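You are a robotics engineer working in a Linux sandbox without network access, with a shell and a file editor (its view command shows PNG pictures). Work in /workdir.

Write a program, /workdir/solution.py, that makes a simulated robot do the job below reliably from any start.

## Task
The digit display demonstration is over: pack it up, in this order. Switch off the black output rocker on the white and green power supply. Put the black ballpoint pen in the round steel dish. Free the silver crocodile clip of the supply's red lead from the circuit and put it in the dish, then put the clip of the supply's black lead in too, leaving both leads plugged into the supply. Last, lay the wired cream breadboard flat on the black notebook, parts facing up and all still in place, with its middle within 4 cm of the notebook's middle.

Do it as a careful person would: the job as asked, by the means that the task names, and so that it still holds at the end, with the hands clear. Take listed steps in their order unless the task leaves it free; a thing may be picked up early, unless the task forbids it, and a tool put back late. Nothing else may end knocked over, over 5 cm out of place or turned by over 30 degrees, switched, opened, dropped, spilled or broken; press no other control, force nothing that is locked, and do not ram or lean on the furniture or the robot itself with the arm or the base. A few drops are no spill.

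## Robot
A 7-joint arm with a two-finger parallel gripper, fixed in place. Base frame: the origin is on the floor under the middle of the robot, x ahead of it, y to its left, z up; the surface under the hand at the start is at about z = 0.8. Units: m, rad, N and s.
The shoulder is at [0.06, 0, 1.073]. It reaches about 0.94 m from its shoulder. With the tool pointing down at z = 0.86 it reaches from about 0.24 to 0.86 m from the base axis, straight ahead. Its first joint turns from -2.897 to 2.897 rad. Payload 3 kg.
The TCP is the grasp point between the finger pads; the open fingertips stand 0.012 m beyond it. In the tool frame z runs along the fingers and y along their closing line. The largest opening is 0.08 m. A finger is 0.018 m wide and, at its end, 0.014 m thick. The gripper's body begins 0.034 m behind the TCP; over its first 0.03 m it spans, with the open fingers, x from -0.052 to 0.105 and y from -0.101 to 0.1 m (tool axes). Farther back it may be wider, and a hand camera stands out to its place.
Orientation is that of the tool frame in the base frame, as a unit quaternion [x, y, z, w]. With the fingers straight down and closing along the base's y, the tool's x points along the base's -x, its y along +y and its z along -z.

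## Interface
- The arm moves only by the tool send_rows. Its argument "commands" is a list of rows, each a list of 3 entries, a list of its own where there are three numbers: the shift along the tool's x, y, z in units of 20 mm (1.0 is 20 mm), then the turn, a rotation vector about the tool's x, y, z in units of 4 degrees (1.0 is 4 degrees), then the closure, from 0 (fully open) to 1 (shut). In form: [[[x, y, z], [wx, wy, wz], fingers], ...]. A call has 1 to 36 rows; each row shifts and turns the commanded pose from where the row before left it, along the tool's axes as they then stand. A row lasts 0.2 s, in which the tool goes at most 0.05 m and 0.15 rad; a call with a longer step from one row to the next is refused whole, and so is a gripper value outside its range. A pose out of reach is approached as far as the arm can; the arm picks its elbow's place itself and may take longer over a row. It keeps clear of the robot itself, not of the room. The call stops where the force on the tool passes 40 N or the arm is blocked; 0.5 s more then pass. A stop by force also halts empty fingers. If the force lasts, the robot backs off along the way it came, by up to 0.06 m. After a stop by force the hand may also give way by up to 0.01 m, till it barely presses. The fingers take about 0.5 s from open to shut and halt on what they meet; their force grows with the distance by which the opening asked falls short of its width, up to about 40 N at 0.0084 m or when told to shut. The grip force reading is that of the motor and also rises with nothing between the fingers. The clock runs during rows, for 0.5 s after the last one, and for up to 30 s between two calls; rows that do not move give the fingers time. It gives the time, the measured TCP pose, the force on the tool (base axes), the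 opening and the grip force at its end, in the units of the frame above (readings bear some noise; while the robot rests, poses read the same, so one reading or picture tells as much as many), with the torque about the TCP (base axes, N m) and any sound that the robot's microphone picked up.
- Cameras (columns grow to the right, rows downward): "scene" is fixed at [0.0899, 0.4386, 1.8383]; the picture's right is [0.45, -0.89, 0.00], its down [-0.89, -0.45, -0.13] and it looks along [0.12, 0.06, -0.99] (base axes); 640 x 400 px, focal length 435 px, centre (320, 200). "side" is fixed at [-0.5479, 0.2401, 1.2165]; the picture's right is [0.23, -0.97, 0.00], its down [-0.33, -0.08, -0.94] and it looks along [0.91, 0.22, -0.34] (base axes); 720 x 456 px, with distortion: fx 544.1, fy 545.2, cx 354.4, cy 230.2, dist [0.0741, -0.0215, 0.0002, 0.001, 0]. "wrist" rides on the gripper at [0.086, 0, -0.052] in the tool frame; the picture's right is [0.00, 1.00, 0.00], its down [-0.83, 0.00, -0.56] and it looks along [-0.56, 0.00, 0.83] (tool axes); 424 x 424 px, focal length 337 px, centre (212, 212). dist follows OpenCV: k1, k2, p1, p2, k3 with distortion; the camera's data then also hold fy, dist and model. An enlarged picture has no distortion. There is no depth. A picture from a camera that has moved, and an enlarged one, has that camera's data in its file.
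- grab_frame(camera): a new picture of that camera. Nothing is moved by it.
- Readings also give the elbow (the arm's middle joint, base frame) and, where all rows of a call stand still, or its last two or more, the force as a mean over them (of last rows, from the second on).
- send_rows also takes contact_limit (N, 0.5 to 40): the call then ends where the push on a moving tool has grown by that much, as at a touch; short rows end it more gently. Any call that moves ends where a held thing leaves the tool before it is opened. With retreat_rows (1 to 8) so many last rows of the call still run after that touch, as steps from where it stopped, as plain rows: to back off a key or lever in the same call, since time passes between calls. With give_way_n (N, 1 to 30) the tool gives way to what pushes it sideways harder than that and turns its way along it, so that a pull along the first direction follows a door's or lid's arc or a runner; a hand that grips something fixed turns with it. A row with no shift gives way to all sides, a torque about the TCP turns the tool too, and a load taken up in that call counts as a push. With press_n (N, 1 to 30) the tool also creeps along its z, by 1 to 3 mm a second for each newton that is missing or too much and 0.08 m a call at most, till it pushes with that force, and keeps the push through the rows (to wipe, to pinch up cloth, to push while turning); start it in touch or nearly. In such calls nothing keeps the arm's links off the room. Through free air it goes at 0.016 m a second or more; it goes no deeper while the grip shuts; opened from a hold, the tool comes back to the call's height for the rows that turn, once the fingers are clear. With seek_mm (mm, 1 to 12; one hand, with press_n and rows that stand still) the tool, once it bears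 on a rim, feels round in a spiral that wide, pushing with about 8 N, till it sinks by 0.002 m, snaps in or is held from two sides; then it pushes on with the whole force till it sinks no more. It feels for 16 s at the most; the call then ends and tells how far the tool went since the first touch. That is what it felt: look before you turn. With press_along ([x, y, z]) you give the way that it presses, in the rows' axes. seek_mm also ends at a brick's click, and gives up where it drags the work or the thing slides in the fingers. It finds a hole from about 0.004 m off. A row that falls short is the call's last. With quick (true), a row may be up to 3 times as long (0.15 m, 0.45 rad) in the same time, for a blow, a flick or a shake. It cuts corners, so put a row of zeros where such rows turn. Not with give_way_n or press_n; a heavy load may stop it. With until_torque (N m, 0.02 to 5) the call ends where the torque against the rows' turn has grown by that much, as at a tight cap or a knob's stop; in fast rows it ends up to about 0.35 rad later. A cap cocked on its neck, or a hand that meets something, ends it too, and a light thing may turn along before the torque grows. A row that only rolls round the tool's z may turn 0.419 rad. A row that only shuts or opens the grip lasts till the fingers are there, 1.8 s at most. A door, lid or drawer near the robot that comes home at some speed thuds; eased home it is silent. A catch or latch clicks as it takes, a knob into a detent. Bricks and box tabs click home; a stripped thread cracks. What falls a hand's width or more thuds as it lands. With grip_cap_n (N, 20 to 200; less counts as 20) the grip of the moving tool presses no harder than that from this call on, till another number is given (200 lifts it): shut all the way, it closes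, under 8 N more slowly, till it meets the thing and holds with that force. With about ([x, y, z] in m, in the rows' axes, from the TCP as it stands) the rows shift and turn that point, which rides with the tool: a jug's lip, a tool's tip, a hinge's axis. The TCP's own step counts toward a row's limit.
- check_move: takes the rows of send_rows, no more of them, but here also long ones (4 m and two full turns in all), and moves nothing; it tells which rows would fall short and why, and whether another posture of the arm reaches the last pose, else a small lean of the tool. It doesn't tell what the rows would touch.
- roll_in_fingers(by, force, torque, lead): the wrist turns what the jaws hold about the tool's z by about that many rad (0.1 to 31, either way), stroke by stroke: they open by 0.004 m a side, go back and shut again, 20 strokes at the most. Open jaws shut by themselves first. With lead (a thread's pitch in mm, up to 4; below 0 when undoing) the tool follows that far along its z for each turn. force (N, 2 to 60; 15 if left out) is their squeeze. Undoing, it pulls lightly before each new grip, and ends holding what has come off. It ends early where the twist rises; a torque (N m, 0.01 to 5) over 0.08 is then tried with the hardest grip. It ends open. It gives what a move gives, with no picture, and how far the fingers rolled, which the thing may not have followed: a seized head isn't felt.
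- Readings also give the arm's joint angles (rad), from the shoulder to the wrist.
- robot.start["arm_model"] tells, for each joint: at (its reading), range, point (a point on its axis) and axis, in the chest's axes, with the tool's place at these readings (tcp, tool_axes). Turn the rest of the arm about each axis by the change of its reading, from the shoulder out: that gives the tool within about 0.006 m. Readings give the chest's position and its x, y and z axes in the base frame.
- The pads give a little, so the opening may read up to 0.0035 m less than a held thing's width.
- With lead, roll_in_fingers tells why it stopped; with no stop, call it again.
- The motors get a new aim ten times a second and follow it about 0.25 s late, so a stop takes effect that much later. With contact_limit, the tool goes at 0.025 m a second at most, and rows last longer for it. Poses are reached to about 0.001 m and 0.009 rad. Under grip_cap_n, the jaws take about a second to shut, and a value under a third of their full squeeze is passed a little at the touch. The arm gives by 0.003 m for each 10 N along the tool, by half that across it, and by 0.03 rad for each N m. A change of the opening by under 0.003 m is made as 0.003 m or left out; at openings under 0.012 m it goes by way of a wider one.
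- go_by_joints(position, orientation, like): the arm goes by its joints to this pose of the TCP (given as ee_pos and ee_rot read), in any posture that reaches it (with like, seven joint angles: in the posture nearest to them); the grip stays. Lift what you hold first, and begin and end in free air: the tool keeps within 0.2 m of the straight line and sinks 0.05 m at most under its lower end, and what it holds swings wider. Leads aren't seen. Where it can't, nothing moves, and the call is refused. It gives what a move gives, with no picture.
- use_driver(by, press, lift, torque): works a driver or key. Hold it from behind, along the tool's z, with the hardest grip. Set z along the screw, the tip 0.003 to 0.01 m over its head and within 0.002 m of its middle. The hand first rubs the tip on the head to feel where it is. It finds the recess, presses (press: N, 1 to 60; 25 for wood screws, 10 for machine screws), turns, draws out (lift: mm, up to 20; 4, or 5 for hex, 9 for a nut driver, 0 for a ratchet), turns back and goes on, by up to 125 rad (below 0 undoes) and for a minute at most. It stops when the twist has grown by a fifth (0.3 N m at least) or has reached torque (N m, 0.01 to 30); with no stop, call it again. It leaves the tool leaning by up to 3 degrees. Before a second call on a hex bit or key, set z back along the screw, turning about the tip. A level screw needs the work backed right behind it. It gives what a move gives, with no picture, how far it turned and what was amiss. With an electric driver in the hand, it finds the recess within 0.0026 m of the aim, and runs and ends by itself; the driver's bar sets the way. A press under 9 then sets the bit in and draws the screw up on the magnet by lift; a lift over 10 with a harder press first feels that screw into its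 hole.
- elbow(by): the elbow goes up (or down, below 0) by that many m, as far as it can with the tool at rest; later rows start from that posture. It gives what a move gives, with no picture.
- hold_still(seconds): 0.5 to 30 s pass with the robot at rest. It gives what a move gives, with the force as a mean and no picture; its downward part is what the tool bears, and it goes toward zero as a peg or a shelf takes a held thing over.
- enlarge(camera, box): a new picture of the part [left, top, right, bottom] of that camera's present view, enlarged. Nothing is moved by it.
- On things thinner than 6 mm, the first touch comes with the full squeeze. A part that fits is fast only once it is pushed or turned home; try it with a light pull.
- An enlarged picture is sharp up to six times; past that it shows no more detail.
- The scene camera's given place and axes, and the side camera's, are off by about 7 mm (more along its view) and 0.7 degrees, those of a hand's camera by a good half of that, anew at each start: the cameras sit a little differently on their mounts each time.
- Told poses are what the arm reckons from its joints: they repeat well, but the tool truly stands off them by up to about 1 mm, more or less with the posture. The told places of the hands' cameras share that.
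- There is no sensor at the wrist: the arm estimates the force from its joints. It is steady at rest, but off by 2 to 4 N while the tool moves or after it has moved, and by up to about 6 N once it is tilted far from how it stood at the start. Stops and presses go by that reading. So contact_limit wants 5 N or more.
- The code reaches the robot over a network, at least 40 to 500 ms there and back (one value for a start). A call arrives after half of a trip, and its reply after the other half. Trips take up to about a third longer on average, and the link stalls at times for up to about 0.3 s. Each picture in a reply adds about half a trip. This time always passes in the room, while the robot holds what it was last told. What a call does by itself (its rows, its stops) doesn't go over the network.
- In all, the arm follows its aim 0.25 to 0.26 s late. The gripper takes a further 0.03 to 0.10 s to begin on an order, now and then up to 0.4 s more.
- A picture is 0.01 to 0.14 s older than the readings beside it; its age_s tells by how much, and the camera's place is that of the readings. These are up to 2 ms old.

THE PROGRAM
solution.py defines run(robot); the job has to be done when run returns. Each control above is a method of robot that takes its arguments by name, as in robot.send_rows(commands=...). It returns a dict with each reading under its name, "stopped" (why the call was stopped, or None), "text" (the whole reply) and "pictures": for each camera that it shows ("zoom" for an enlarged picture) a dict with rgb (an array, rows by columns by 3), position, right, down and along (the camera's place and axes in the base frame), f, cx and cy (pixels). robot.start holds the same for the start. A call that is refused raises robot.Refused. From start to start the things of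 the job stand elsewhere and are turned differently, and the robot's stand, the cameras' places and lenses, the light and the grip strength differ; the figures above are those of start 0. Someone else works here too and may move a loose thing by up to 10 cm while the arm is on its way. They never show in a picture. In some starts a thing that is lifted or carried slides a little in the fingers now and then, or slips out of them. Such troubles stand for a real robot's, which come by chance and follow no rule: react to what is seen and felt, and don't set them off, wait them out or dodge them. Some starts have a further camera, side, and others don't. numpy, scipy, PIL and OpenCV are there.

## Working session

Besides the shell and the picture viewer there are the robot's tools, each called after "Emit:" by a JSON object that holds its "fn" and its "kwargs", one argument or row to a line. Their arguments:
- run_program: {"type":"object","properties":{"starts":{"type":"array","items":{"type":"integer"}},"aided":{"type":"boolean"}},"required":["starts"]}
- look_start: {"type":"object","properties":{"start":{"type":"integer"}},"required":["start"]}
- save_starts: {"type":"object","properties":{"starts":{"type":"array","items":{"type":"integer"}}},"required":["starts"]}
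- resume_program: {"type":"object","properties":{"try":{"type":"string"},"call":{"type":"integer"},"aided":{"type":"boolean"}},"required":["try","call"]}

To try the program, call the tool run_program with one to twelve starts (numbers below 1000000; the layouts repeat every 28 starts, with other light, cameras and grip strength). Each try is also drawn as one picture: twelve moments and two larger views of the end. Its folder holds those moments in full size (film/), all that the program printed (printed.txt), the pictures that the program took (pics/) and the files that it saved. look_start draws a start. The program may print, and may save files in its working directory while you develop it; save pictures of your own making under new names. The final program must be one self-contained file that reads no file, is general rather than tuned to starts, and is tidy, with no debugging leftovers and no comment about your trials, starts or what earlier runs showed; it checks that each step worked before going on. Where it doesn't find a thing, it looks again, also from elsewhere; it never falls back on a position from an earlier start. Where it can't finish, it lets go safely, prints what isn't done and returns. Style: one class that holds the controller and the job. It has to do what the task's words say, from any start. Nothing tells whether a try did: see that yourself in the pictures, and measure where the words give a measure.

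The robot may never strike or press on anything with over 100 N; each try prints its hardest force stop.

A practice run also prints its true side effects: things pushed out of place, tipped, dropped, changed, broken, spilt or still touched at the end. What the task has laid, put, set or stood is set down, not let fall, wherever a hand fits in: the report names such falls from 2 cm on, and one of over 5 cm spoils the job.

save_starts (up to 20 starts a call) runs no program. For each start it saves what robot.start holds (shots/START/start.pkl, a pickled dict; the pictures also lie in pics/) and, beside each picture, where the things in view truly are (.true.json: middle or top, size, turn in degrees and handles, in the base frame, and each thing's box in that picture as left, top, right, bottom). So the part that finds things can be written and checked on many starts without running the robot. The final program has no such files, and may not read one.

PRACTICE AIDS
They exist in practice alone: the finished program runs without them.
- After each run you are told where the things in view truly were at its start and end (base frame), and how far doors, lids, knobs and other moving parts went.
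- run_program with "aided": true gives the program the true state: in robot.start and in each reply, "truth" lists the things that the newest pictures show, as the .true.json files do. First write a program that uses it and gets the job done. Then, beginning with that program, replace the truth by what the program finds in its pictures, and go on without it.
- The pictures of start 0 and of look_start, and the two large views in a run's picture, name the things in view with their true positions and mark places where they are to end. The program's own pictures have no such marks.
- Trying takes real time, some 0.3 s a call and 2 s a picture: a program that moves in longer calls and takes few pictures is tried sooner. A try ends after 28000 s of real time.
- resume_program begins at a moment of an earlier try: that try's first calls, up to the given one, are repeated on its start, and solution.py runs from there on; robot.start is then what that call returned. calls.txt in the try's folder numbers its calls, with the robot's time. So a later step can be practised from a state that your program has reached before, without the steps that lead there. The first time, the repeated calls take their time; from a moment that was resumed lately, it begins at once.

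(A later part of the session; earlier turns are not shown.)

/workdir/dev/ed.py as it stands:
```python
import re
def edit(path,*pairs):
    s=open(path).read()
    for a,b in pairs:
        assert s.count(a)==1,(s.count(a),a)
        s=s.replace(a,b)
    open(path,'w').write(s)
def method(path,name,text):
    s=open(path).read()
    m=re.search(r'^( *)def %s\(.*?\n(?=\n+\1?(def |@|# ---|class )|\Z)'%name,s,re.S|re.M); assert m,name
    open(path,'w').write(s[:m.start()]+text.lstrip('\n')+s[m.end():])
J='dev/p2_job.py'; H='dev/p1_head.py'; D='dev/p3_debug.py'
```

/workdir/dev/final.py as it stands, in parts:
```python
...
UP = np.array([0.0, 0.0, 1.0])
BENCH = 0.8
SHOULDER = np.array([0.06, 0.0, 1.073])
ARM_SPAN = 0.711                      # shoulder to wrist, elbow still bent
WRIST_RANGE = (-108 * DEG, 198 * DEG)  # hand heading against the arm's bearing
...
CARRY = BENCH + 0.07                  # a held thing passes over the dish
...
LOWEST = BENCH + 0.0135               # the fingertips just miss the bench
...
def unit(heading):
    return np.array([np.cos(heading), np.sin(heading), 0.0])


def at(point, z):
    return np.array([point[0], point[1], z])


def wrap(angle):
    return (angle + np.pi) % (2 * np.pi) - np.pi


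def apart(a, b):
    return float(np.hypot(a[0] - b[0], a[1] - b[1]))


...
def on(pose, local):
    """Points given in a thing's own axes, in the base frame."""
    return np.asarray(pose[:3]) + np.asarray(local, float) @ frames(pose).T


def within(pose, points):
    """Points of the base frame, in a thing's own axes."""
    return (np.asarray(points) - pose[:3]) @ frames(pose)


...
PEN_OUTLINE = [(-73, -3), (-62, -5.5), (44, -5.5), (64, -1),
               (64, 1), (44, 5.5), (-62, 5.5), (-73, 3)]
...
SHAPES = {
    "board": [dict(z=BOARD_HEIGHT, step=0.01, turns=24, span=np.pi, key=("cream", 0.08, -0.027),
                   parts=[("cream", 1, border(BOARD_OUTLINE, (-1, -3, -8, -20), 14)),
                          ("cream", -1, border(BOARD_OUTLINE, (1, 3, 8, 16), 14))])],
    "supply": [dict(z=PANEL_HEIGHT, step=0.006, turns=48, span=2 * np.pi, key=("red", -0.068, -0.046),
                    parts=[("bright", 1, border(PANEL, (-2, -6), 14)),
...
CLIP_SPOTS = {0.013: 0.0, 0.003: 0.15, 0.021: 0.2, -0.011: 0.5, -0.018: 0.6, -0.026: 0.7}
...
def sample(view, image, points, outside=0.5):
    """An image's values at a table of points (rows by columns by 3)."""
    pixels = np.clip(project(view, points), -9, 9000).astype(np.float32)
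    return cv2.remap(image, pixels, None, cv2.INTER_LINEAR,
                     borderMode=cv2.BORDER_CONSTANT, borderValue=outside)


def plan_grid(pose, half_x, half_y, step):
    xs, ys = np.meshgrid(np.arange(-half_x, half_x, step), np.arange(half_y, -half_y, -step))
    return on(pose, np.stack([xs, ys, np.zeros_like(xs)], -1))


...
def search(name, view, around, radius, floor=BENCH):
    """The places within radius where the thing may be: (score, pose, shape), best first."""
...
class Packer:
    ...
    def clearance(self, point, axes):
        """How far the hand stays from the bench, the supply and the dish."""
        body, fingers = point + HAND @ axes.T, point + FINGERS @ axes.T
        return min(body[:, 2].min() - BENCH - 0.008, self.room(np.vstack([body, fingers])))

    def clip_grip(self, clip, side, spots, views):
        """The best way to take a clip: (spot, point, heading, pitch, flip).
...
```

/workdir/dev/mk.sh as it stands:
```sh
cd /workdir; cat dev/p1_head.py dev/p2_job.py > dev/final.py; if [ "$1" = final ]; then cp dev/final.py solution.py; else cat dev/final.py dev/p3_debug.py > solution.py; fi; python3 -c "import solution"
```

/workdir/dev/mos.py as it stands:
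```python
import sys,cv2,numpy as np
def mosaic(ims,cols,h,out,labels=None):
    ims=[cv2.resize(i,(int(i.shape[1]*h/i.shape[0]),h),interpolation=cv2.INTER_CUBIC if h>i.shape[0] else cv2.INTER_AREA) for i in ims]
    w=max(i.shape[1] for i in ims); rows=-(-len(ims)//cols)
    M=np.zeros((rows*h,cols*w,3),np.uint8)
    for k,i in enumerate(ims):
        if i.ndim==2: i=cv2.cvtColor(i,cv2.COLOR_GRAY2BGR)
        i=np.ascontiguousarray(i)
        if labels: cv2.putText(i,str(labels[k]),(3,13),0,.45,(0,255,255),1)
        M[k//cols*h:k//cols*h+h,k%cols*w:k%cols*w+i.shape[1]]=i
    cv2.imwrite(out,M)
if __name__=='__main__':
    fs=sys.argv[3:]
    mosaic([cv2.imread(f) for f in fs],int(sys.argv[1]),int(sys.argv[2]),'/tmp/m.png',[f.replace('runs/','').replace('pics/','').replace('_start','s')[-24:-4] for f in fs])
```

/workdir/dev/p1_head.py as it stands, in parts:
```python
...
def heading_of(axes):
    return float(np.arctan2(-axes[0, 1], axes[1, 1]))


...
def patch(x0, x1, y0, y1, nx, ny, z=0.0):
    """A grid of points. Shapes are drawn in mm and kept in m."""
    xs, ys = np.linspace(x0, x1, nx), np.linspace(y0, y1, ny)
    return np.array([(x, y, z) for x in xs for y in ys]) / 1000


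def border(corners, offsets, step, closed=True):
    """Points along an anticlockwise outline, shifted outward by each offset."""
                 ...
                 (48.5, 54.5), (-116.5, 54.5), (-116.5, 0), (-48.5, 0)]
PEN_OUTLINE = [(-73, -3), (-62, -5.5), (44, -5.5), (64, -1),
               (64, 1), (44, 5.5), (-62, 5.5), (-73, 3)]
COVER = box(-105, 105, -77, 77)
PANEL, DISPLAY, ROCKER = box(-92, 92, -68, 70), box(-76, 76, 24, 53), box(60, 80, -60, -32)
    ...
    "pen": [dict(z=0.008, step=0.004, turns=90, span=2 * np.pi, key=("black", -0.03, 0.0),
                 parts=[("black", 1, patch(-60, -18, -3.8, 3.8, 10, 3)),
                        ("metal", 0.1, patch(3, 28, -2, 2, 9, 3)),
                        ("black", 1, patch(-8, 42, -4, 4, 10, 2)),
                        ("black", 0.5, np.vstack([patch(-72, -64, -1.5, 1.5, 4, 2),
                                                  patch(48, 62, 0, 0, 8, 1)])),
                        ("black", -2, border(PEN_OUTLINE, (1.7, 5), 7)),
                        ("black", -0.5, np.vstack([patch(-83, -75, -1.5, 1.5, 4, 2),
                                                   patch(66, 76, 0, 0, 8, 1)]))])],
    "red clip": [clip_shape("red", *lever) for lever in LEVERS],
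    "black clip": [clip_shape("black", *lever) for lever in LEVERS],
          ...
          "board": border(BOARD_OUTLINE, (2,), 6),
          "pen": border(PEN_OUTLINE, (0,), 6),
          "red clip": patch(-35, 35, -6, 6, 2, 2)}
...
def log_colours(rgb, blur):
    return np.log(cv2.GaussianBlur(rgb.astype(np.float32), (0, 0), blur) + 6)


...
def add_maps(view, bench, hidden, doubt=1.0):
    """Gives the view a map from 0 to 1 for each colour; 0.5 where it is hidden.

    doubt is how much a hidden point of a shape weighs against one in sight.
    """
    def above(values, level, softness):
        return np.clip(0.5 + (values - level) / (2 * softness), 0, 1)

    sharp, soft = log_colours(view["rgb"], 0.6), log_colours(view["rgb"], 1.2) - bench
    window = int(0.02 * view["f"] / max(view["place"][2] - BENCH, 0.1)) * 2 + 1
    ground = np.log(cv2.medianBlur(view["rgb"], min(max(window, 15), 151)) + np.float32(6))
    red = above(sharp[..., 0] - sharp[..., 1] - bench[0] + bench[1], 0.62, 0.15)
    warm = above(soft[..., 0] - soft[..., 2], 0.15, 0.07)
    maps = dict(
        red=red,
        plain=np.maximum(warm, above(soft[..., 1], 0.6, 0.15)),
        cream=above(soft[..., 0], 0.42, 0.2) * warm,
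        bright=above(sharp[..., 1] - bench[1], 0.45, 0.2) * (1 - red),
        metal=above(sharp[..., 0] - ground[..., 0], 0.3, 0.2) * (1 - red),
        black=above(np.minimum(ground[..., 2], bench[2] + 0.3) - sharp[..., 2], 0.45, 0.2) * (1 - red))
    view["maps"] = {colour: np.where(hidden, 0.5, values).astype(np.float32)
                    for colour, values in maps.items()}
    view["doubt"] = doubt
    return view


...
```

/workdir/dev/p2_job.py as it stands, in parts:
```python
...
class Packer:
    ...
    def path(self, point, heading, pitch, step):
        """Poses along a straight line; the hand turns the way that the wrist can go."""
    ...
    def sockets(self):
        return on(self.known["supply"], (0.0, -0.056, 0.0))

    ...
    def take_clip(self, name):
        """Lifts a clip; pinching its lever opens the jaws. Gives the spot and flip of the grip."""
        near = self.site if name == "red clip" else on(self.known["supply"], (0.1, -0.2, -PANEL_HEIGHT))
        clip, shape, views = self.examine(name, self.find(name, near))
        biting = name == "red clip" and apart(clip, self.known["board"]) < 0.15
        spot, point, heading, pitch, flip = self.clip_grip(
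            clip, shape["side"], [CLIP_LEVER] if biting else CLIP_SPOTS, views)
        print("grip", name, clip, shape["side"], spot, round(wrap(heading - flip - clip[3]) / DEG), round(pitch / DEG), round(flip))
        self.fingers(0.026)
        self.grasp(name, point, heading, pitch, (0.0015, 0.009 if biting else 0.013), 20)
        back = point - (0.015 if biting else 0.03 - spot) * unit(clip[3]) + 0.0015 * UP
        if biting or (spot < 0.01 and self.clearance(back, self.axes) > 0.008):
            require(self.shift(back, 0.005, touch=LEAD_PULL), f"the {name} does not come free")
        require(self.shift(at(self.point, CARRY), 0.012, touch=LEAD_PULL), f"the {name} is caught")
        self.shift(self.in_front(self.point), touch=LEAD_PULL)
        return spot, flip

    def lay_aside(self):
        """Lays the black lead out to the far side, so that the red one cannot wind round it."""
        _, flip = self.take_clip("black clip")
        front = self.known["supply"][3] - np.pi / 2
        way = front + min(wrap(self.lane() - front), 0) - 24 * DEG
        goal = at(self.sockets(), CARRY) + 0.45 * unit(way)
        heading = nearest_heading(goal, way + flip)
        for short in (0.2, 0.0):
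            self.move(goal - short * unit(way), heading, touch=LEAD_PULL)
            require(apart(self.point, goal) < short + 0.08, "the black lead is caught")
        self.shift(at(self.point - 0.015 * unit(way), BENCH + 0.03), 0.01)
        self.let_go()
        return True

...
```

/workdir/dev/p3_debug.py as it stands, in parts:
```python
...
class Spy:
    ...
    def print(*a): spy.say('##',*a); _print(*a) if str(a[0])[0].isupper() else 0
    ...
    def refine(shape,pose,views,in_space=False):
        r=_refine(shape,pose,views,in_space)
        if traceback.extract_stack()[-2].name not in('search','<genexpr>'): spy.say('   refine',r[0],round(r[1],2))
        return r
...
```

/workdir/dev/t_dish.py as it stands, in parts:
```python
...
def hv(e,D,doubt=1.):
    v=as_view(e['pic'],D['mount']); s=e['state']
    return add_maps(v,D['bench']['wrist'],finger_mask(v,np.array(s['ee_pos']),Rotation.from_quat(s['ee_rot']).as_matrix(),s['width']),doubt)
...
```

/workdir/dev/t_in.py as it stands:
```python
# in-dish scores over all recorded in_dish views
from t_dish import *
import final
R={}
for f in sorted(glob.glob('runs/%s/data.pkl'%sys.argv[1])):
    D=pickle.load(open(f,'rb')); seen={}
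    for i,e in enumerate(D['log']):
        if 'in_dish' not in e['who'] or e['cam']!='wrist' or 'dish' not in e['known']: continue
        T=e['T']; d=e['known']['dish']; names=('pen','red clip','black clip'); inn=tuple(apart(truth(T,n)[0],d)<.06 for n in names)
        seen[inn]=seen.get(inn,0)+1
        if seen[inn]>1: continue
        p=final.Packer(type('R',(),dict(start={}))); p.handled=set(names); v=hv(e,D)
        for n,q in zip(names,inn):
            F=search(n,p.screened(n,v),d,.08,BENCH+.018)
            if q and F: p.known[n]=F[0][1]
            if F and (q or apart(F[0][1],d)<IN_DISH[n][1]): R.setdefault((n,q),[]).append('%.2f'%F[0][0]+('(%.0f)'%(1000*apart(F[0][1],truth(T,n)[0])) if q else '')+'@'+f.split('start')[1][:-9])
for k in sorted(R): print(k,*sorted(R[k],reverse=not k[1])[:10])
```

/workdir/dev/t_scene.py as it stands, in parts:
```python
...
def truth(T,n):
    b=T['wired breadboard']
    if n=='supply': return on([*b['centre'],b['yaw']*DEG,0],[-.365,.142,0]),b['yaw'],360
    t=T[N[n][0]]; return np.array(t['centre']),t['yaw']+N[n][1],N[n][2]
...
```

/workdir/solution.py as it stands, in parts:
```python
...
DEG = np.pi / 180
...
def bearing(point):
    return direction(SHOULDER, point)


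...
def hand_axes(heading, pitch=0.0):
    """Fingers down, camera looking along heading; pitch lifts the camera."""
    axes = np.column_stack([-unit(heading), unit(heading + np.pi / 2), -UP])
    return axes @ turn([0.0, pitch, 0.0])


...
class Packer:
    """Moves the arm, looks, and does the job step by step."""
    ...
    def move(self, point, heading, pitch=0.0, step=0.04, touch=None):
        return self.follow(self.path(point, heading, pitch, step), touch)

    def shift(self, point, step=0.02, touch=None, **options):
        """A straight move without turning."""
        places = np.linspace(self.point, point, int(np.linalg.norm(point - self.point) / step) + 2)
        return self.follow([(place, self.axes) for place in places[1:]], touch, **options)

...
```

```bash
cd /workdir && sh dev/mk.sh final; cat >> solution.py <<'E'
def run(robot):
    p=Packer(robot); out=open('probe.txt','w')
    def say(w): print(w,p.point,p.state['joint angles'],p.state.get('out of reach, approached as far as the arm can','')[:50],p.state['t'],file=out)
    def gj(pt,h):
        j=np.array(p.state['joint angles']); j[[0,2,4]]=bearing(pt),0,0
        try: p.state=robot.go_by_joints(position=list(map(float,pt)),orientation=Rotation.from_matrix(hand_axes(h)).as_quat().tolist(),like=j.tolist()); say('joints')
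        except robot.Refused as e: print('refused',e,file=out)
    for x,y in ((-.12,.37),(-.2,.39)):
        p.move(np.array([.289,.398,.96]),90*DEG); say('dish')
        gj(p.point,90*DEG)
        p.move(np.array([x,y,.96]),90*DEG); say('over')
        gj(np.array([x,y,.96]),90*DEG)
        for h in (184,276,20):
            p.move(np.array([x,y,.882]),h*DEG); say(h)
        p.move(np.array([x,y,.83]),66*DEG); say('down'); p.shift(np.array([x,y,.9]))
E
```

```text
(no output)
```

Emit:
{"fn": "resume_program", "kwargs": {
  "try": "014_start119",
  "call": 155
}}

```text
start 119: the program ran to its end; ended at 350 s after 18 calls; force stops 0; side effects: none; picture: runs/018_start119/film.png
truly, at the start (base frame, m): supply output switch middle [0.14, 0.794, 0.87], turned to 10.0 degrees (shut -10.0, open 10.0); ballpoint pen middle [0.434, 0.608, 0.811], turned -77.0 degrees; steel parts dish middle [0.289, 0.399, 0.821], turned -152.0 degrees; red lead alligator clip middle [0.377, 0.588, 0.803], turned -14.0 degrees; black lead alligator clip middle [0.125, 0.677, 0.804], turned -63.0 degrees; wired breadboard middle [0.435, 0.698, 0.804], turned 0.0 degrees; notebook middle [0.712, 0.345, 0.806], turned 37.0 degrees; pliers middle [-0.212, 0.63, 0.808], turned 80.0 degrees; red supply lead middle [0.162, 0.611, 0.814]; black supply lead middle [0.099, 0.687, 0.815]; supply mains switch middle [0.002, 0.794, 0.87], turned to 10.0 degrees (shut -10.0, open 10.0); red supply lead plug middle [0.053, 0.784, 0.874], turned 0.0 degrees
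truly, at the end (base frame, m): supply output switch middle [0.14, 0.794, 0.87], turned to -10.0 degrees (shut -10.0, open 10.0); ballpoint pen middle [0.291, 0.394, 0.829], turned -60.0 degrees; steel parts dish middle [0.289, 0.399, 0.821], turned -152.0 degrees; red lead alligator clip middle [0.317, 0.42, 0.821], turned -142.0 degrees; black lead alligator clip middle [-0.121, 0.369, 0.806], turned 161.0 degrees; wired breadboard middle [0.412, 0.69, 0.804], turned -12.0 degrees; notebook middle [0.712, 0.345, 0.806], turned 37.0 degrees; black lead clip jaw middle [-0.132, 0.35, 0.803], turned to -2.2 degrees (shut 0.0, open 21.0); pliers middle [-0.212, 0.63, 0.808], turned 80.0 degrees; black supply lead middle [-0.007, 0.58, 0.822]; red supply lead middle [0.123, 0.593, 0.822]; loose ten kilohm resistor middle [-0.17, 0.74, 0.801], turned 35.0 degrees; supply mains switch middle [0.002, 0.794, 0.87], turned to 10.0 degrees (shut -10.0, open 10.0)
truly, parts that move: supply output switch turns from -10 (shut) to 10 (open) degrees: 10 at the start, -10 to 10 on the way, -10 at the end; supply mains switch turns from -10 (shut) to 10 (open) degrees: 10 at the start, 10 to 10 on the way, 10 at the end; black lead clip jaw turns from 0 (shut) to 21 (open) degrees: -2.2 at the start, -2.2 to -2.2 on the way, -2.2 at the end; calculator clear key slides from 0 (shut) to 2 (open) mm: -0 at the start, -0 to -0 on the way, -0 at the end; calculator one key slides from 0 (shut) to 2 (open) mm: -0 at the start, -0 to -0 on the way, -0 at the end; calculator four key slides from 0 (shut) to 2 (open) mm: -0 at the start, -0 to -0 on the way, -0 at the end; calculator zero key slides from 0 (shut) to 2 (open) mm: -0 at the start, -0 to -0 on the way, -0 at the end
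```

```bash
cd /workdir && cat runs/018_start119/probe.txt | sed -E 's/row [0-9]+ \(row [0-9]+: the arm would//; s/ +/ /g' | cut -c1-330
```

```text
dish [0.2882 0.3971 0.9606] [1.859, -0.143, -0.815, 2.498, -0.145, 0.75, -0.415] 315.9
joints [0.2882 0.3969 0.9604] [1.056, -0.099, -0.005, 2.501, -0.007, 0.74, -0.517] 318.3
over [-0.1198 0.3705 0.9608] [2.416, -0.255, -0.405, 2.646, -0.147, 0.735, 0.562] 323.5
refused it found no way there; nothing moved
184 [-0.1193 0.3712 0.8883] [2.786, -0.065, -0.782, 2.684, -0.094, 0.508, -1.0] meet the robot's bod 327.9
276 [-0.1203 0.3705 0.8859] [2.78, -0.058, -0.771, 2.691, -0.096, 0.489, -1.573] meet the robot's body; 329.9
20 [-0.1203 0.3705 0.8859] [2.78, -0.058, -0.771, 2.691, -0.096, 0.489, -1.562] meet the robot's body; 330.9
down [-0.1203 0.3706 0.8859] [2.78, -0.058, -0.771, 2.691, -0.096, 0.489, -1.562] meet the robot's body; 331.9
dish [0.2898 0.3984 0.9598] [1.876, -0.136, -0.834, 2.494, -0.143, 0.749, -0.417] 337.2
joints [0.2898 0.3979 0.96 ] [1.157, -0.096, -0.112, 2.499, -0.014, 0.738, -0.515] 339.4
over [-0.1632 0.3915 0.9588] [2.791, -0.152, -0.709, 2.524, -0.154, 0.742, 0.634] meet the robot's bod 344.6
refused it found no way there; nothing moved
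184 [-0.1628 0.3916 0.9589] [2.791, -0.154, -0.709, 2.525, -0.154, 0.742, 0.632] meet the robot's body; 345.9
276 [-0.1628 0.3916 0.9588] [2.791, -0.154, -0.709, 2.525, -0.154, 0.742, 0.623] meet the robot's body; 346.9
20 [-0.1628 0.3916 0.9588] [2.791, -0.154, -0.709, 2.525, -0.154, 0.742, 0.623] meet the robot's body; 347.9
down [-0.1628 0.3916 0.9588] [2.791, -0.154, -0.709, 2.525, -0.154, 0.742, 0.623] meet the robot's body; 348.9
```

```bash
cd /workdir && cat > dev/t_grip.py <<'E'
from t_dish import *
import final,re
for f in sorted(glob.glob('runs/%s/data.pkl'%sys.argv[1])):
    D=pickle.load(open(f,'rb')); E=[e for e in D['log'] if 'lay_aside/take_clip/examine' in e['who']][:2]
    m=re.search(r'## grip black clip \[(.*?)\] (\S+)(.*)',open(f[:-8]+'log.txt').read()); clip=np.array(m[1].split(),float); side=int(m[2])
    p=final.Packer(type('R',(),dict(start={}))); p.known=E[0]['known']; V=[hv(e,D,.4) for e in E]
    spot,point,h,pitch,flip=p.clip_grip(clip,side,CLIP_SPOTS,V)[:5]
    print(f[5:-9],'was',m[3],'now',spot,round(wrap(h-flip-clip[3])/DEG),np.round(pitch/DEG),round(flip),'clear %.3f'%p.clearance(point,hand_axes(h,pitch)))
    if '119' in f:
        for sk in (-42,-30,-15,0,15,30,42): print(sk,[round(p.clearance(at(on(clip,(.013,0,0)),LOWEST),hand_axes(clip[3]+sk*DEG+fl,pt*DEG)),3) for fl in (0,np.pi) for pt in (-16,0,16,28)])
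E
python3 dev/t_grip.py '01[34]*' | sed 's/np.float64//g'
```

```text
013_start103 was  0.013 -4 0 3 now 0.013 -4 0.0 3 clear 0.009
013_start108 was  0.013 -4 0 3 now 0.013 -4 0.0 3 clear 0.040
013_start112 was  0.003 -4 0 0 now 0.003 -4 0.0 0 clear 0.011
014_start113 was  0.013 -4 0 3 now 0.013 -4 0.0 3 clear 0.041
014_start115 was  0.003 -4 0 0 now 0.003 -4 0.0 0 clear 0.039
014_start117 was  0.013 -4 0 3 now 0.013 -4 0.0 3 clear 0.043
014_start118 was  0.013 -19 0 3 now 0.013 -19 0.0 3 clear 0.039
014_start119 was  -0.026 15 8 3 now -0.026 15 8.0 3 clear 0.011
-42 [(-0.027), (-0.022), (-0.016), (-0.008), (-0.016), (-0.022), (-0.027), (-0.03)]
-30 [(-0.021), (-0.02), (-0.02), (-0.019), (-0.02), (-0.02), (-0.021), (-0.021)]
-15 [(-0.02), (-0.022), (-0.021), (-0.021), (-0.021), (-0.022), (-0.02), (-0.018)]
0 [(-0.015), (-0.02), (-0.029), (-0.028), (-0.029), (-0.02), (-0.015), (-0.011)]
15 [(-0.003), (-0.013), (-0.024), (-0.031), (-0.024), (-0.013), (-0.003), (0.003)]
30 [(0.012), (0.002), (-0.011), (-0.02), (-0.011), (-0.002), (0.0), (0.004)]
42 [(0.012), (0.018), (0.003), (-0.006), (-0.014), (-0.016), (-0.013), (0.002)]
014_start120 was  -0.026 0 8 3 now -0.026 0 8.0 3 clear 0.013
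```

```bash
cd /workdir && python3 - <<'E'
import sys; sys.path.insert(0,'dev')
from ed import *
edit(H,('''ARM_SPAN =''','''MAST = (-0.15, 0.17)                  # on the robot's stand; the forearm cannot pass it
ARM_SPAN ='''))
edit(J,('''        _, flip = self.take_clip("black clip")''','''        spot, flip = self.take_clip("black clip")'''),
('''        goal = at(self.sockets(), CARRY) + 0.45 * unit(way)
''','''        goal = at(self.sockets(), CARRY) + 0.43 * unit(way)
        while apart(goal, MAST) < 0.285:
            goal -= 0.005 * unit(way)
        goal += spot * unit(way)
'''),
('''        self.shift(at(self.point - 0.015 * unit(way), BENCH + 0.03), 0.01)''','''        self.shift(at(self.point - 0.01 * unit(way), BENCH + 0.03), 0.01)'''),
('''        back = point - (0.015 if biting else 0.03 - spot) * unit(clip[3]) + 0.0015 * UP
''','''        self.shift(point + (0.001 if biting else 0.013) * UP, 0.005)
        back = self.point - (0.015 if biting else 0.025 - spot) * unit(clip[3])
'''))
E
sh dev/mk.sh
cat > dev/t_pen.py <<'E'
from t_dish import *
ims=[];L=[]; sh=SHAPES['pen'][0]
for f in sorted(glob.glob('runs/%s/data.pkl'%sys.argv[1])):
    D=pickle.load(open(f,'rb')); E=[e for e in D['log'] if 'stow_pen/examine' in e['who']]
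    for k in range(0,len(E)-1,2):
        V=[hv(e,D,.4) for e in E[k:k+2]]; P,yaw,_=truth(E[k+1]['T'],'pen'); R=[]
        for fl in (0,np.pi): R.append(max((refine(sh,np.r_[P+d*unit(yaw*DEG),yaw*DEG+fl,.1*np.cos(fl)],V,True) for d in(-.012,0,.012)),key=lambda r:r[1]))
        print(f[5:-9],'%.2f flipped %.2f'%(R[0][1],R[1][1]),np.round(1000*within(R[0][0],P),1),end=' | ')
        for v in V:
            g=plan_grid(R[0][0],.09,.015,.0002); a=sample(v,v['rgb'],g,0)[...,::-1]; a=(255*(a/255.)**.6).astype('u1'); m=(np.dstack([sample(v,v['maps'][q],g) for q in('black','metal','black')])*255).astype('u1').copy()
            cv2.polylines(m,[(np.array(PEN_OUTLINE)*(5,-5)+(450,75)).astype(np.int32)],True,(255,255,255)); ims.append(np.vstack([a,m])); L.append(f[5:-9])
mosaic(ims[:8],2,280,'/tmp/m.png',L)
E
python3 dev/t_pen.py '01[34]*'
```

```text
013_start103 0.80 flipped 0.72 [ 2.8 -2.   1.9] | 013_start103 0.81 flipped 0.81 [4.8 1.6 8.1] | 013_start108 0.80 flipped 0.74 [ 0.1 -1.3  1.2] | 013_start112 0.81 flipped 0.74 [-1.1  0.1 -0.1] | 014_start113 0.82 flipped 0.76 [-0.2 -4.1  1.2] | 014_start115 0.81 flipped 0.73 [-0.5 -2.9  1.4] | 014_start117 0.80 flipped 0.74 [-0.4 -2.1  3.6] | 014_start118 0.79 flipped 0.75 [-1.3 -2.2 -0.5] | 014_start119 0.80 flipped 0.76 [-2.1 -3.6  1.5] | 014_start120 0.78 flipped 0.74 [-0.3 -4.   3.2] | 
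```

View /tmp/m.png

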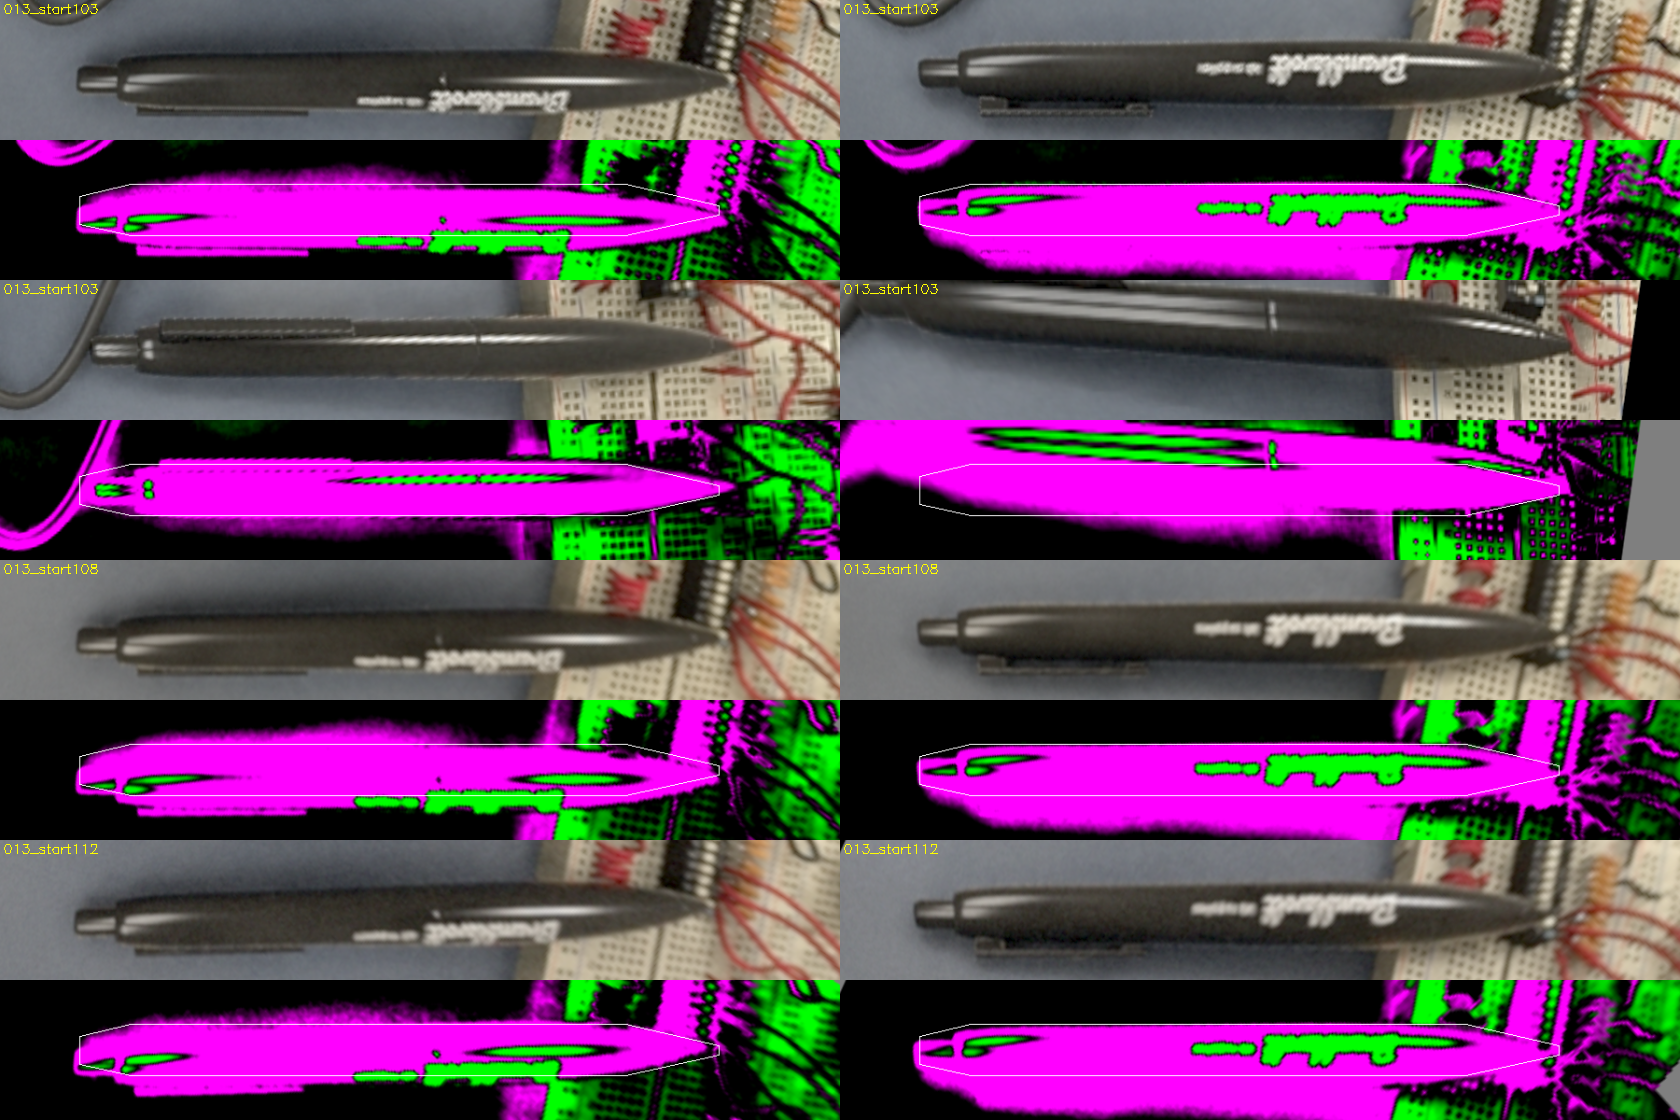

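```bash
cd /workdir && cp dev/p1_head.py dev/p1_v14.py && python3 - <<'E'
import sys; sys.path.insert(0,'dev')
from ed import *
edit(H,('''PEN_OUTLINE = [(-73, -3), (-62, -5.5), (44, -5.5), (64, -1),
               (64, 1), (44, 5.5), (-62, 5.5), (-73, 3)]
''','''PEN_BARREL = [(-64, -5), (30, -6.7), (30, 6.7), (-64, 5)]
PEN_TIP = [(38, -6.2), (50, -4.5), (66, -1), (66, 1), (50, 4.5), (38, 6.2)]
PEN_BUTTON = [(-66, 2.8), (-73, 2.8), (-73, -2.8), (-66, -2.8)]
'''),
('''                 parts=[("black", 1, patch(-60, -18, -3.8, 3.8, 10, 3)),
                        ("metal", 0.1, patch(3, 28, -2, 2, 9, 3)),
                        ("black", 1, patch(-8, 42, -4, 4, 10, 2)),
                        ("black", 0.5, np.vstack([patch(-72, -64, -1.5, 1.5, 4, 2),
                                                  patch(48, 62, 0, 0, 8, 1)])),
                        ("black", -2, border(PEN_OUTLINE, (1.7, 5), 7)),
                        ("black", -0.5, np.vstack([patch(-83, -75, -1.5, 1.5, 4, 2),
                                                   patch(66, 76, 0, 0, 8, 1)]))])],
''','''                 parts=[("black", 1, patch(-62, -18, -3.8, 3.8, 10, 3)),
                        ("black", 1, patch(-8, 38, -5, 5, 10, 2)),
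                        ("black", -1.5, patch(-60, 34, -8.5, 8.5, 16, 2)),
                        ("black", 0.7, border(PEN_TIP, (-1.2,), 3, False)),
                        ("black", -0.7, border(PEN_TIP, (1.2, 3), 3, False)),
                        ("black", 0.4, border(PEN_BUTTON, (-1.2,), 2, False)),
                        ("black", -0.7, border(PEN_BUTTON, (1.2, 3), 2, False))])],
'''),
('''"pen": border(PEN_OUTLINE, (0,), 6),''','''"pen": border(PEN_TIP + PEN_BUTTON, (1,), 4),'''),
('PEN_BARREL = [(-64, -5), (30, -6.7), (30, 6.7), (-64, 5)]\n',''),
('''        black=above(np.minimum(ground[..., 2], bench[2] + 0.3) - sharp[..., 2], 0.45, 0.2) * (1 - red))''','''        black=dark * unlike_shadow * (1 - red))'''),
('''    maps = dict(
''','''    dark = above(np.minimum(ground[..., 2], bench[2] + 0.3) - sharp[..., 2], 0.45, 0.2)
    unlike_shadow = np.maximum(warm, above(-soft[..., 2], 1.1, 0.15))
    maps = dict(
'''))
E
sed -i 's/np.array(PEN_OUTLINE)/np.array(PEN_TIP+PEN_BUTTON)/; s/ims\[:8\],2,280/ims[2:4]+ims[7:40:2][:10],3,190/' dev/t_pen.py; python3 dev/t_pen.py '01[134]*'
```

```text
011_start103 0.85 flipped 0.80 [ 3.  -0.   0.3] | 011_start104 0.83 flipped 0.79 [ 1.9 -1.1  1. ] | 011_start106 0.85 flipped 0.77 [ 1.3 -2.6 -0.2] | 011_start108 0.82 flipped 0.80 [ 0.1 -0.  -0.1] | 011_start86 0.87 flipped 0.80 [ 1.1 -1.6  0.4] | 011_start98 0.84 flipped 0.80 [ 1.8 -0.9  0.3] | 013_start103 0.86 flipped 0.79 [ 2.9 -0.4 -0.1] | 013_start103 0.82 flipped 0.85 [ 3.   2.  -0.1] | 013_start108 0.85 flipped 0.80 [ 0.4  0.1 -0.4] | 013_start112 0.83 flipped 0.78 [-0.4  0.9 -0.2] | 014_start113 0.88 flipped 0.83 [ 0.2 -2.8  0.3] | 014_start115 0.84 flipped 0.82 [ 0.3 -2.   1.9] | 014_start117 0.87 flipped 0.76 [ 2.  -0.9  0.7] | 014_start118 0.87 flipped 0.77 [ 0.5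 -2.2  0.7] | 014_start119 0.86 flipped 0.81 [ 1.6 -2.1 -0.2] | 014_start120 0.82 flipped 0.79 [ 2.1 -2.2  0.9] | 
```

View /tmp/m.png

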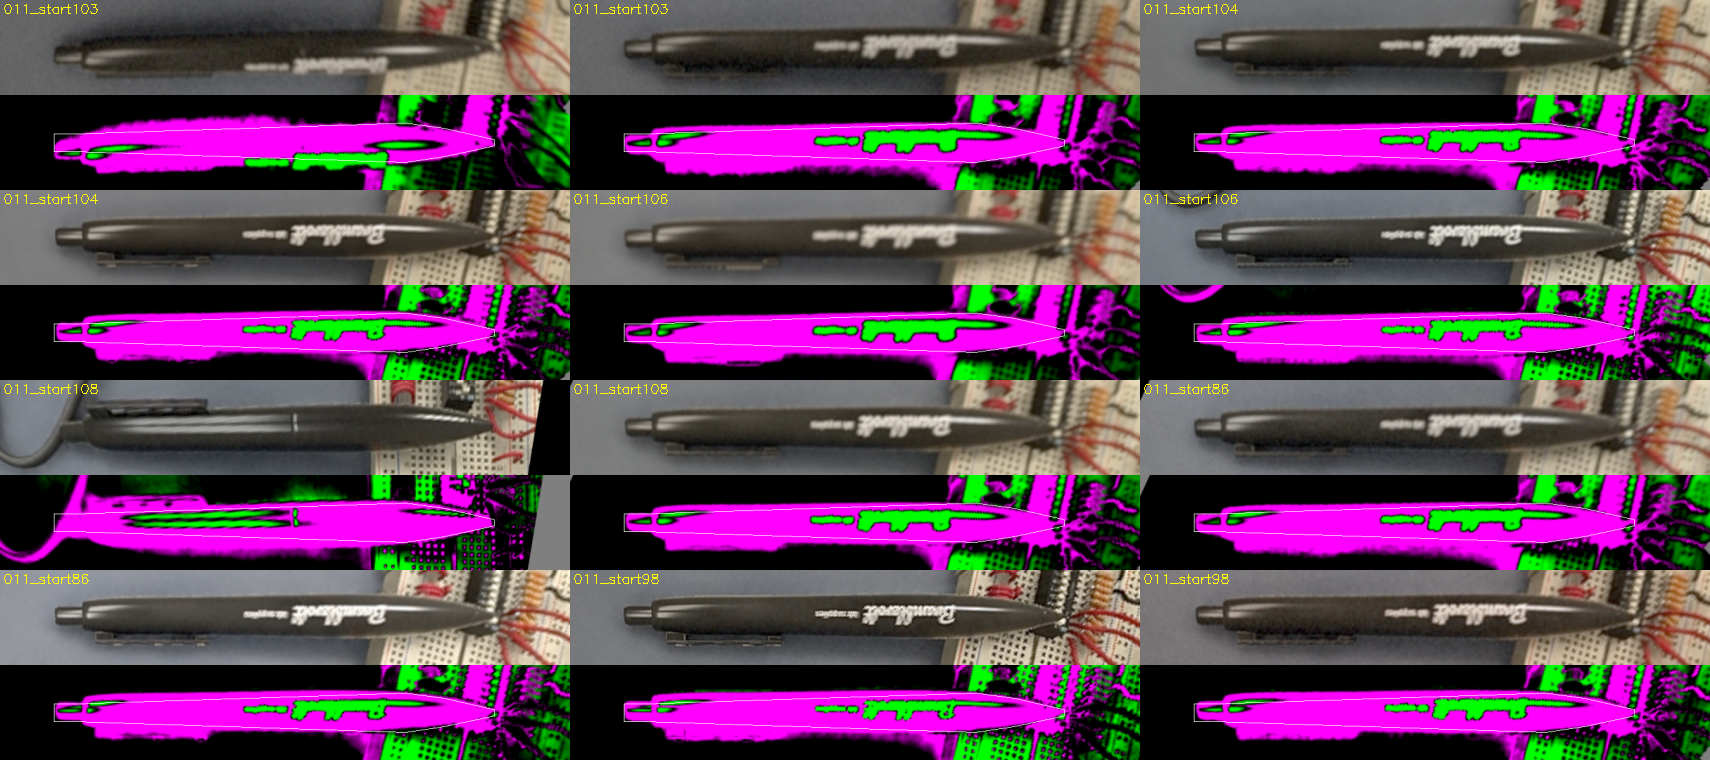

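```bash
cd /workdir && python3 - <<'E'
import sys; sys.path.insert(0,'dev')
from ed import *
edit(H,('''    unlike_shadow = np.maximum(warm, above(-soft[..., 2], 1.1, 0.15))
''',''),('dark * unlike_shadow *','dark *'),
('''                        ("black", 1, patch(-8, 38''','''                        ("metal", 0.1, patch(3, 30, -3, 3, 9, 3)),
                        ("black", 1, patch(-8, 38'''))
E
python3 dev/t_pen.py '01[134]*' | sed -E 's/\[[^]]*\]//g; s/01._start//g'; echo; python3 dev/t_in.py '01[1-4]*'; cat dev/t_wrist.py
```

```text
103 0.79 flipped 0.72  | 104 0.77 flipped 0.71  | 106 0.78 flipped 0.70  | 108 0.75 flipped 0.71  | 86 0.78 flipped 0.70  | 98 0.76 flipped 0.71  | 103 0.79 flipped 0.71  | 103 0.74 flipped 0.78  | 108 0.76 flipped 0.71  | 112 0.77 flipped 0.69  | 113 0.79 flipped 0.71  | 115 0.79 flipped 0.70  | 117 0.78 flipped 0.68  | 118 0.79 flipped 0.70  | 119 0.78 flipped 0.72  | 120 0.77 flipped 0.70  | 
('black clip', False) 0.72@106 0.70@86 0.69@119 0.68@113 0.68@113 0.68@112 0.68@108 0.68@103 0.66@103 0.52@103
('black clip', True) 0.77(4)@118 0.77(68)@117 0.79(5)@103 0.80(6)@103 0.81(5)@98 0.82(3)@104 0.84(3)@115 0.84(4)@106 0.85(79)@108 0.87(1)@113
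('pen', True) 0.72(2)@104 0.72(2)@104 0.72(2)@104 0.73(1)@103 0.74(1)@117 0.74(2)@103 0.75(1)@117 0.75(15)@113 0.75(15)@113 0.75(2)@113
('red clip', True) 0.75(5)@98 0.75(6)@120 0.76(4)@115 0.77(5)@98 0.78(2)@115 0.79(4)@118 0.80(111)@118 0.81(3)@108 0.81(5)@113 0.82(4)@106
from t_scene import *
from mos import mosaic
def wview(p,x,bench,width=.08):
    v=as_view(p,x); A=np.column_stack([p['right'],p['down'],p['along']])@np.array([[0,1,0],[-.829,0,-.559],[-.559,0,.829]])
    return add_maps(v,bench,finger_mask(v,p['position']-A@[.086,0,-.052],A,width))
if __name__=='__main__':
  R={}; ims=[]
  for f in sorted(glob.glob('runs/00[67]*/data.pkl')):
    D=pickle.load(open(f,'rb')); T=D['T']; x=np.load(f.replace('data.pkl','cal.npy')); bench=bench_colour(D['cal1']['rgb'])
    V={k:wview(p,x,bench) for k,p in D.items() if k not in('T','scene','scene2','leads')}
    V['leads']=as_view(D['leads']); add_maps(V['leads'],bench_colour(D['scene']['rgb']),np.zeros((400,640),bool))
    ims+=[(V[k]['maps']['plain']*255).astype('u1') for k in('dish','nb','black')]
    for n,k,r in (('board','cal0',.05),('board','cal1',.05),('supply','supply',.05),('dish','dish',.12),('notebook','nb',.12),('pen','pen',.1),('red clip','red',.1),('black clip','black',.1),('black clip','wleads',.3),('black clip','leads',.3),('red clip','leads',.3)):
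        P,yaw,per=truth(T,n); t0=time.time(); F=search(n,V[k],P,r); tol=.045 if k=='leads' else .02
        ok=lambda f:apart(f[1],P)<tol and abs((f[1][3]/DEG-yaw+per/2)%per-per/2)<30
        good=[f for f in F if ok(f)]; bad=[f for f in F if not ok(f)]
        g=good[0] if good else (0,np.r_[P,yaw*DEG,0])
        e=within(np.r_[P,yaw*DEG,0],g[1][:3])*1000
        R.setdefault((n,k),[]).append('%.2f/%.2f(%.0f,%.0f,%.0f)'%(g[0],bad[0][0] if bad else 0,e[0],e[1],(g[1][3]/DEG-yaw+per/2)%per-per/2))
  for k,r in R.items(): print(k,*r)
  mosaic(ims,9,120,'/tmp/m.png')
```

```bash
cd /workdir && cp dev/p1_v14.py dev/p1_head.py && sh dev/mk.sh && cat > dev/mkdishset.py <<'E'
from t_dish import *
out=[]; names=('pen','red clip','black clip')
for f in sorted(glob.glob('runs/0[1-9]*/data.pkl')):
    D=pickle.load(open(f,'rb')); seen=set()
    for i,e in enumerate(D['log']):
        if 'in_dish' not in e['who'] or e['cam']!='wrist' or 'dish' not in e.get('known',{}) or not e['T']: continue
        T=e['T']; d=e['known']['dish']; inn=tuple(apart(truth(T,n)[0],d)<.06 for n in names)
        key=inn,round(heading_of(Rotation.from_quat(e['state']['ee_rot']).as_matrix()))
        if key in seen or not inn[0] or apart(e['state']['ee_pos'],d)>.02: continue
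        seen.add(key); out.append((f[5:8]+'_'+f.split('start')[1][:-9]+':%d'%i,e,dict(mount=D['mount'],bench=D['bench']),inn))
print(len(out)); pickle.dump(out,open('/tmp/dishset.pkl','wb'))
ims=[];L=[]
for n,e,D,inn in out:
    if all(inn):
        v=hv(e,D); g=plan_grid(np.r_[e['known']['dish'][:2],.82,0,0],.08,.08,.0007)
        s=log_colours(v['rgb'],.7)[...,1]; t=cv2.GaussianBlur(abs(s-cv2.medianBlur(cv2.medianBlur(s,5),5)),(0,0),1.5)
        t=cv2.morphologyEx(s,cv2.MORPH_CLOSE,np.ones((7,7)))-cv2.morphologyEx(s,cv2.MORPH_OPEN,np.ones((7,7)))
        ims.append(np.vstack([sample(v,v['rgb'],g,0)[...,::-1],(np.dstack([sample(v,v['maps'][k],g) for k in('black','metal','red')])*255).astype('u1')])); L.append(n)
mosaic(ims[:16],8,440,'/tmp/m.png',L)
E
python3 dev/mkdishset.py
```

```text
60
```

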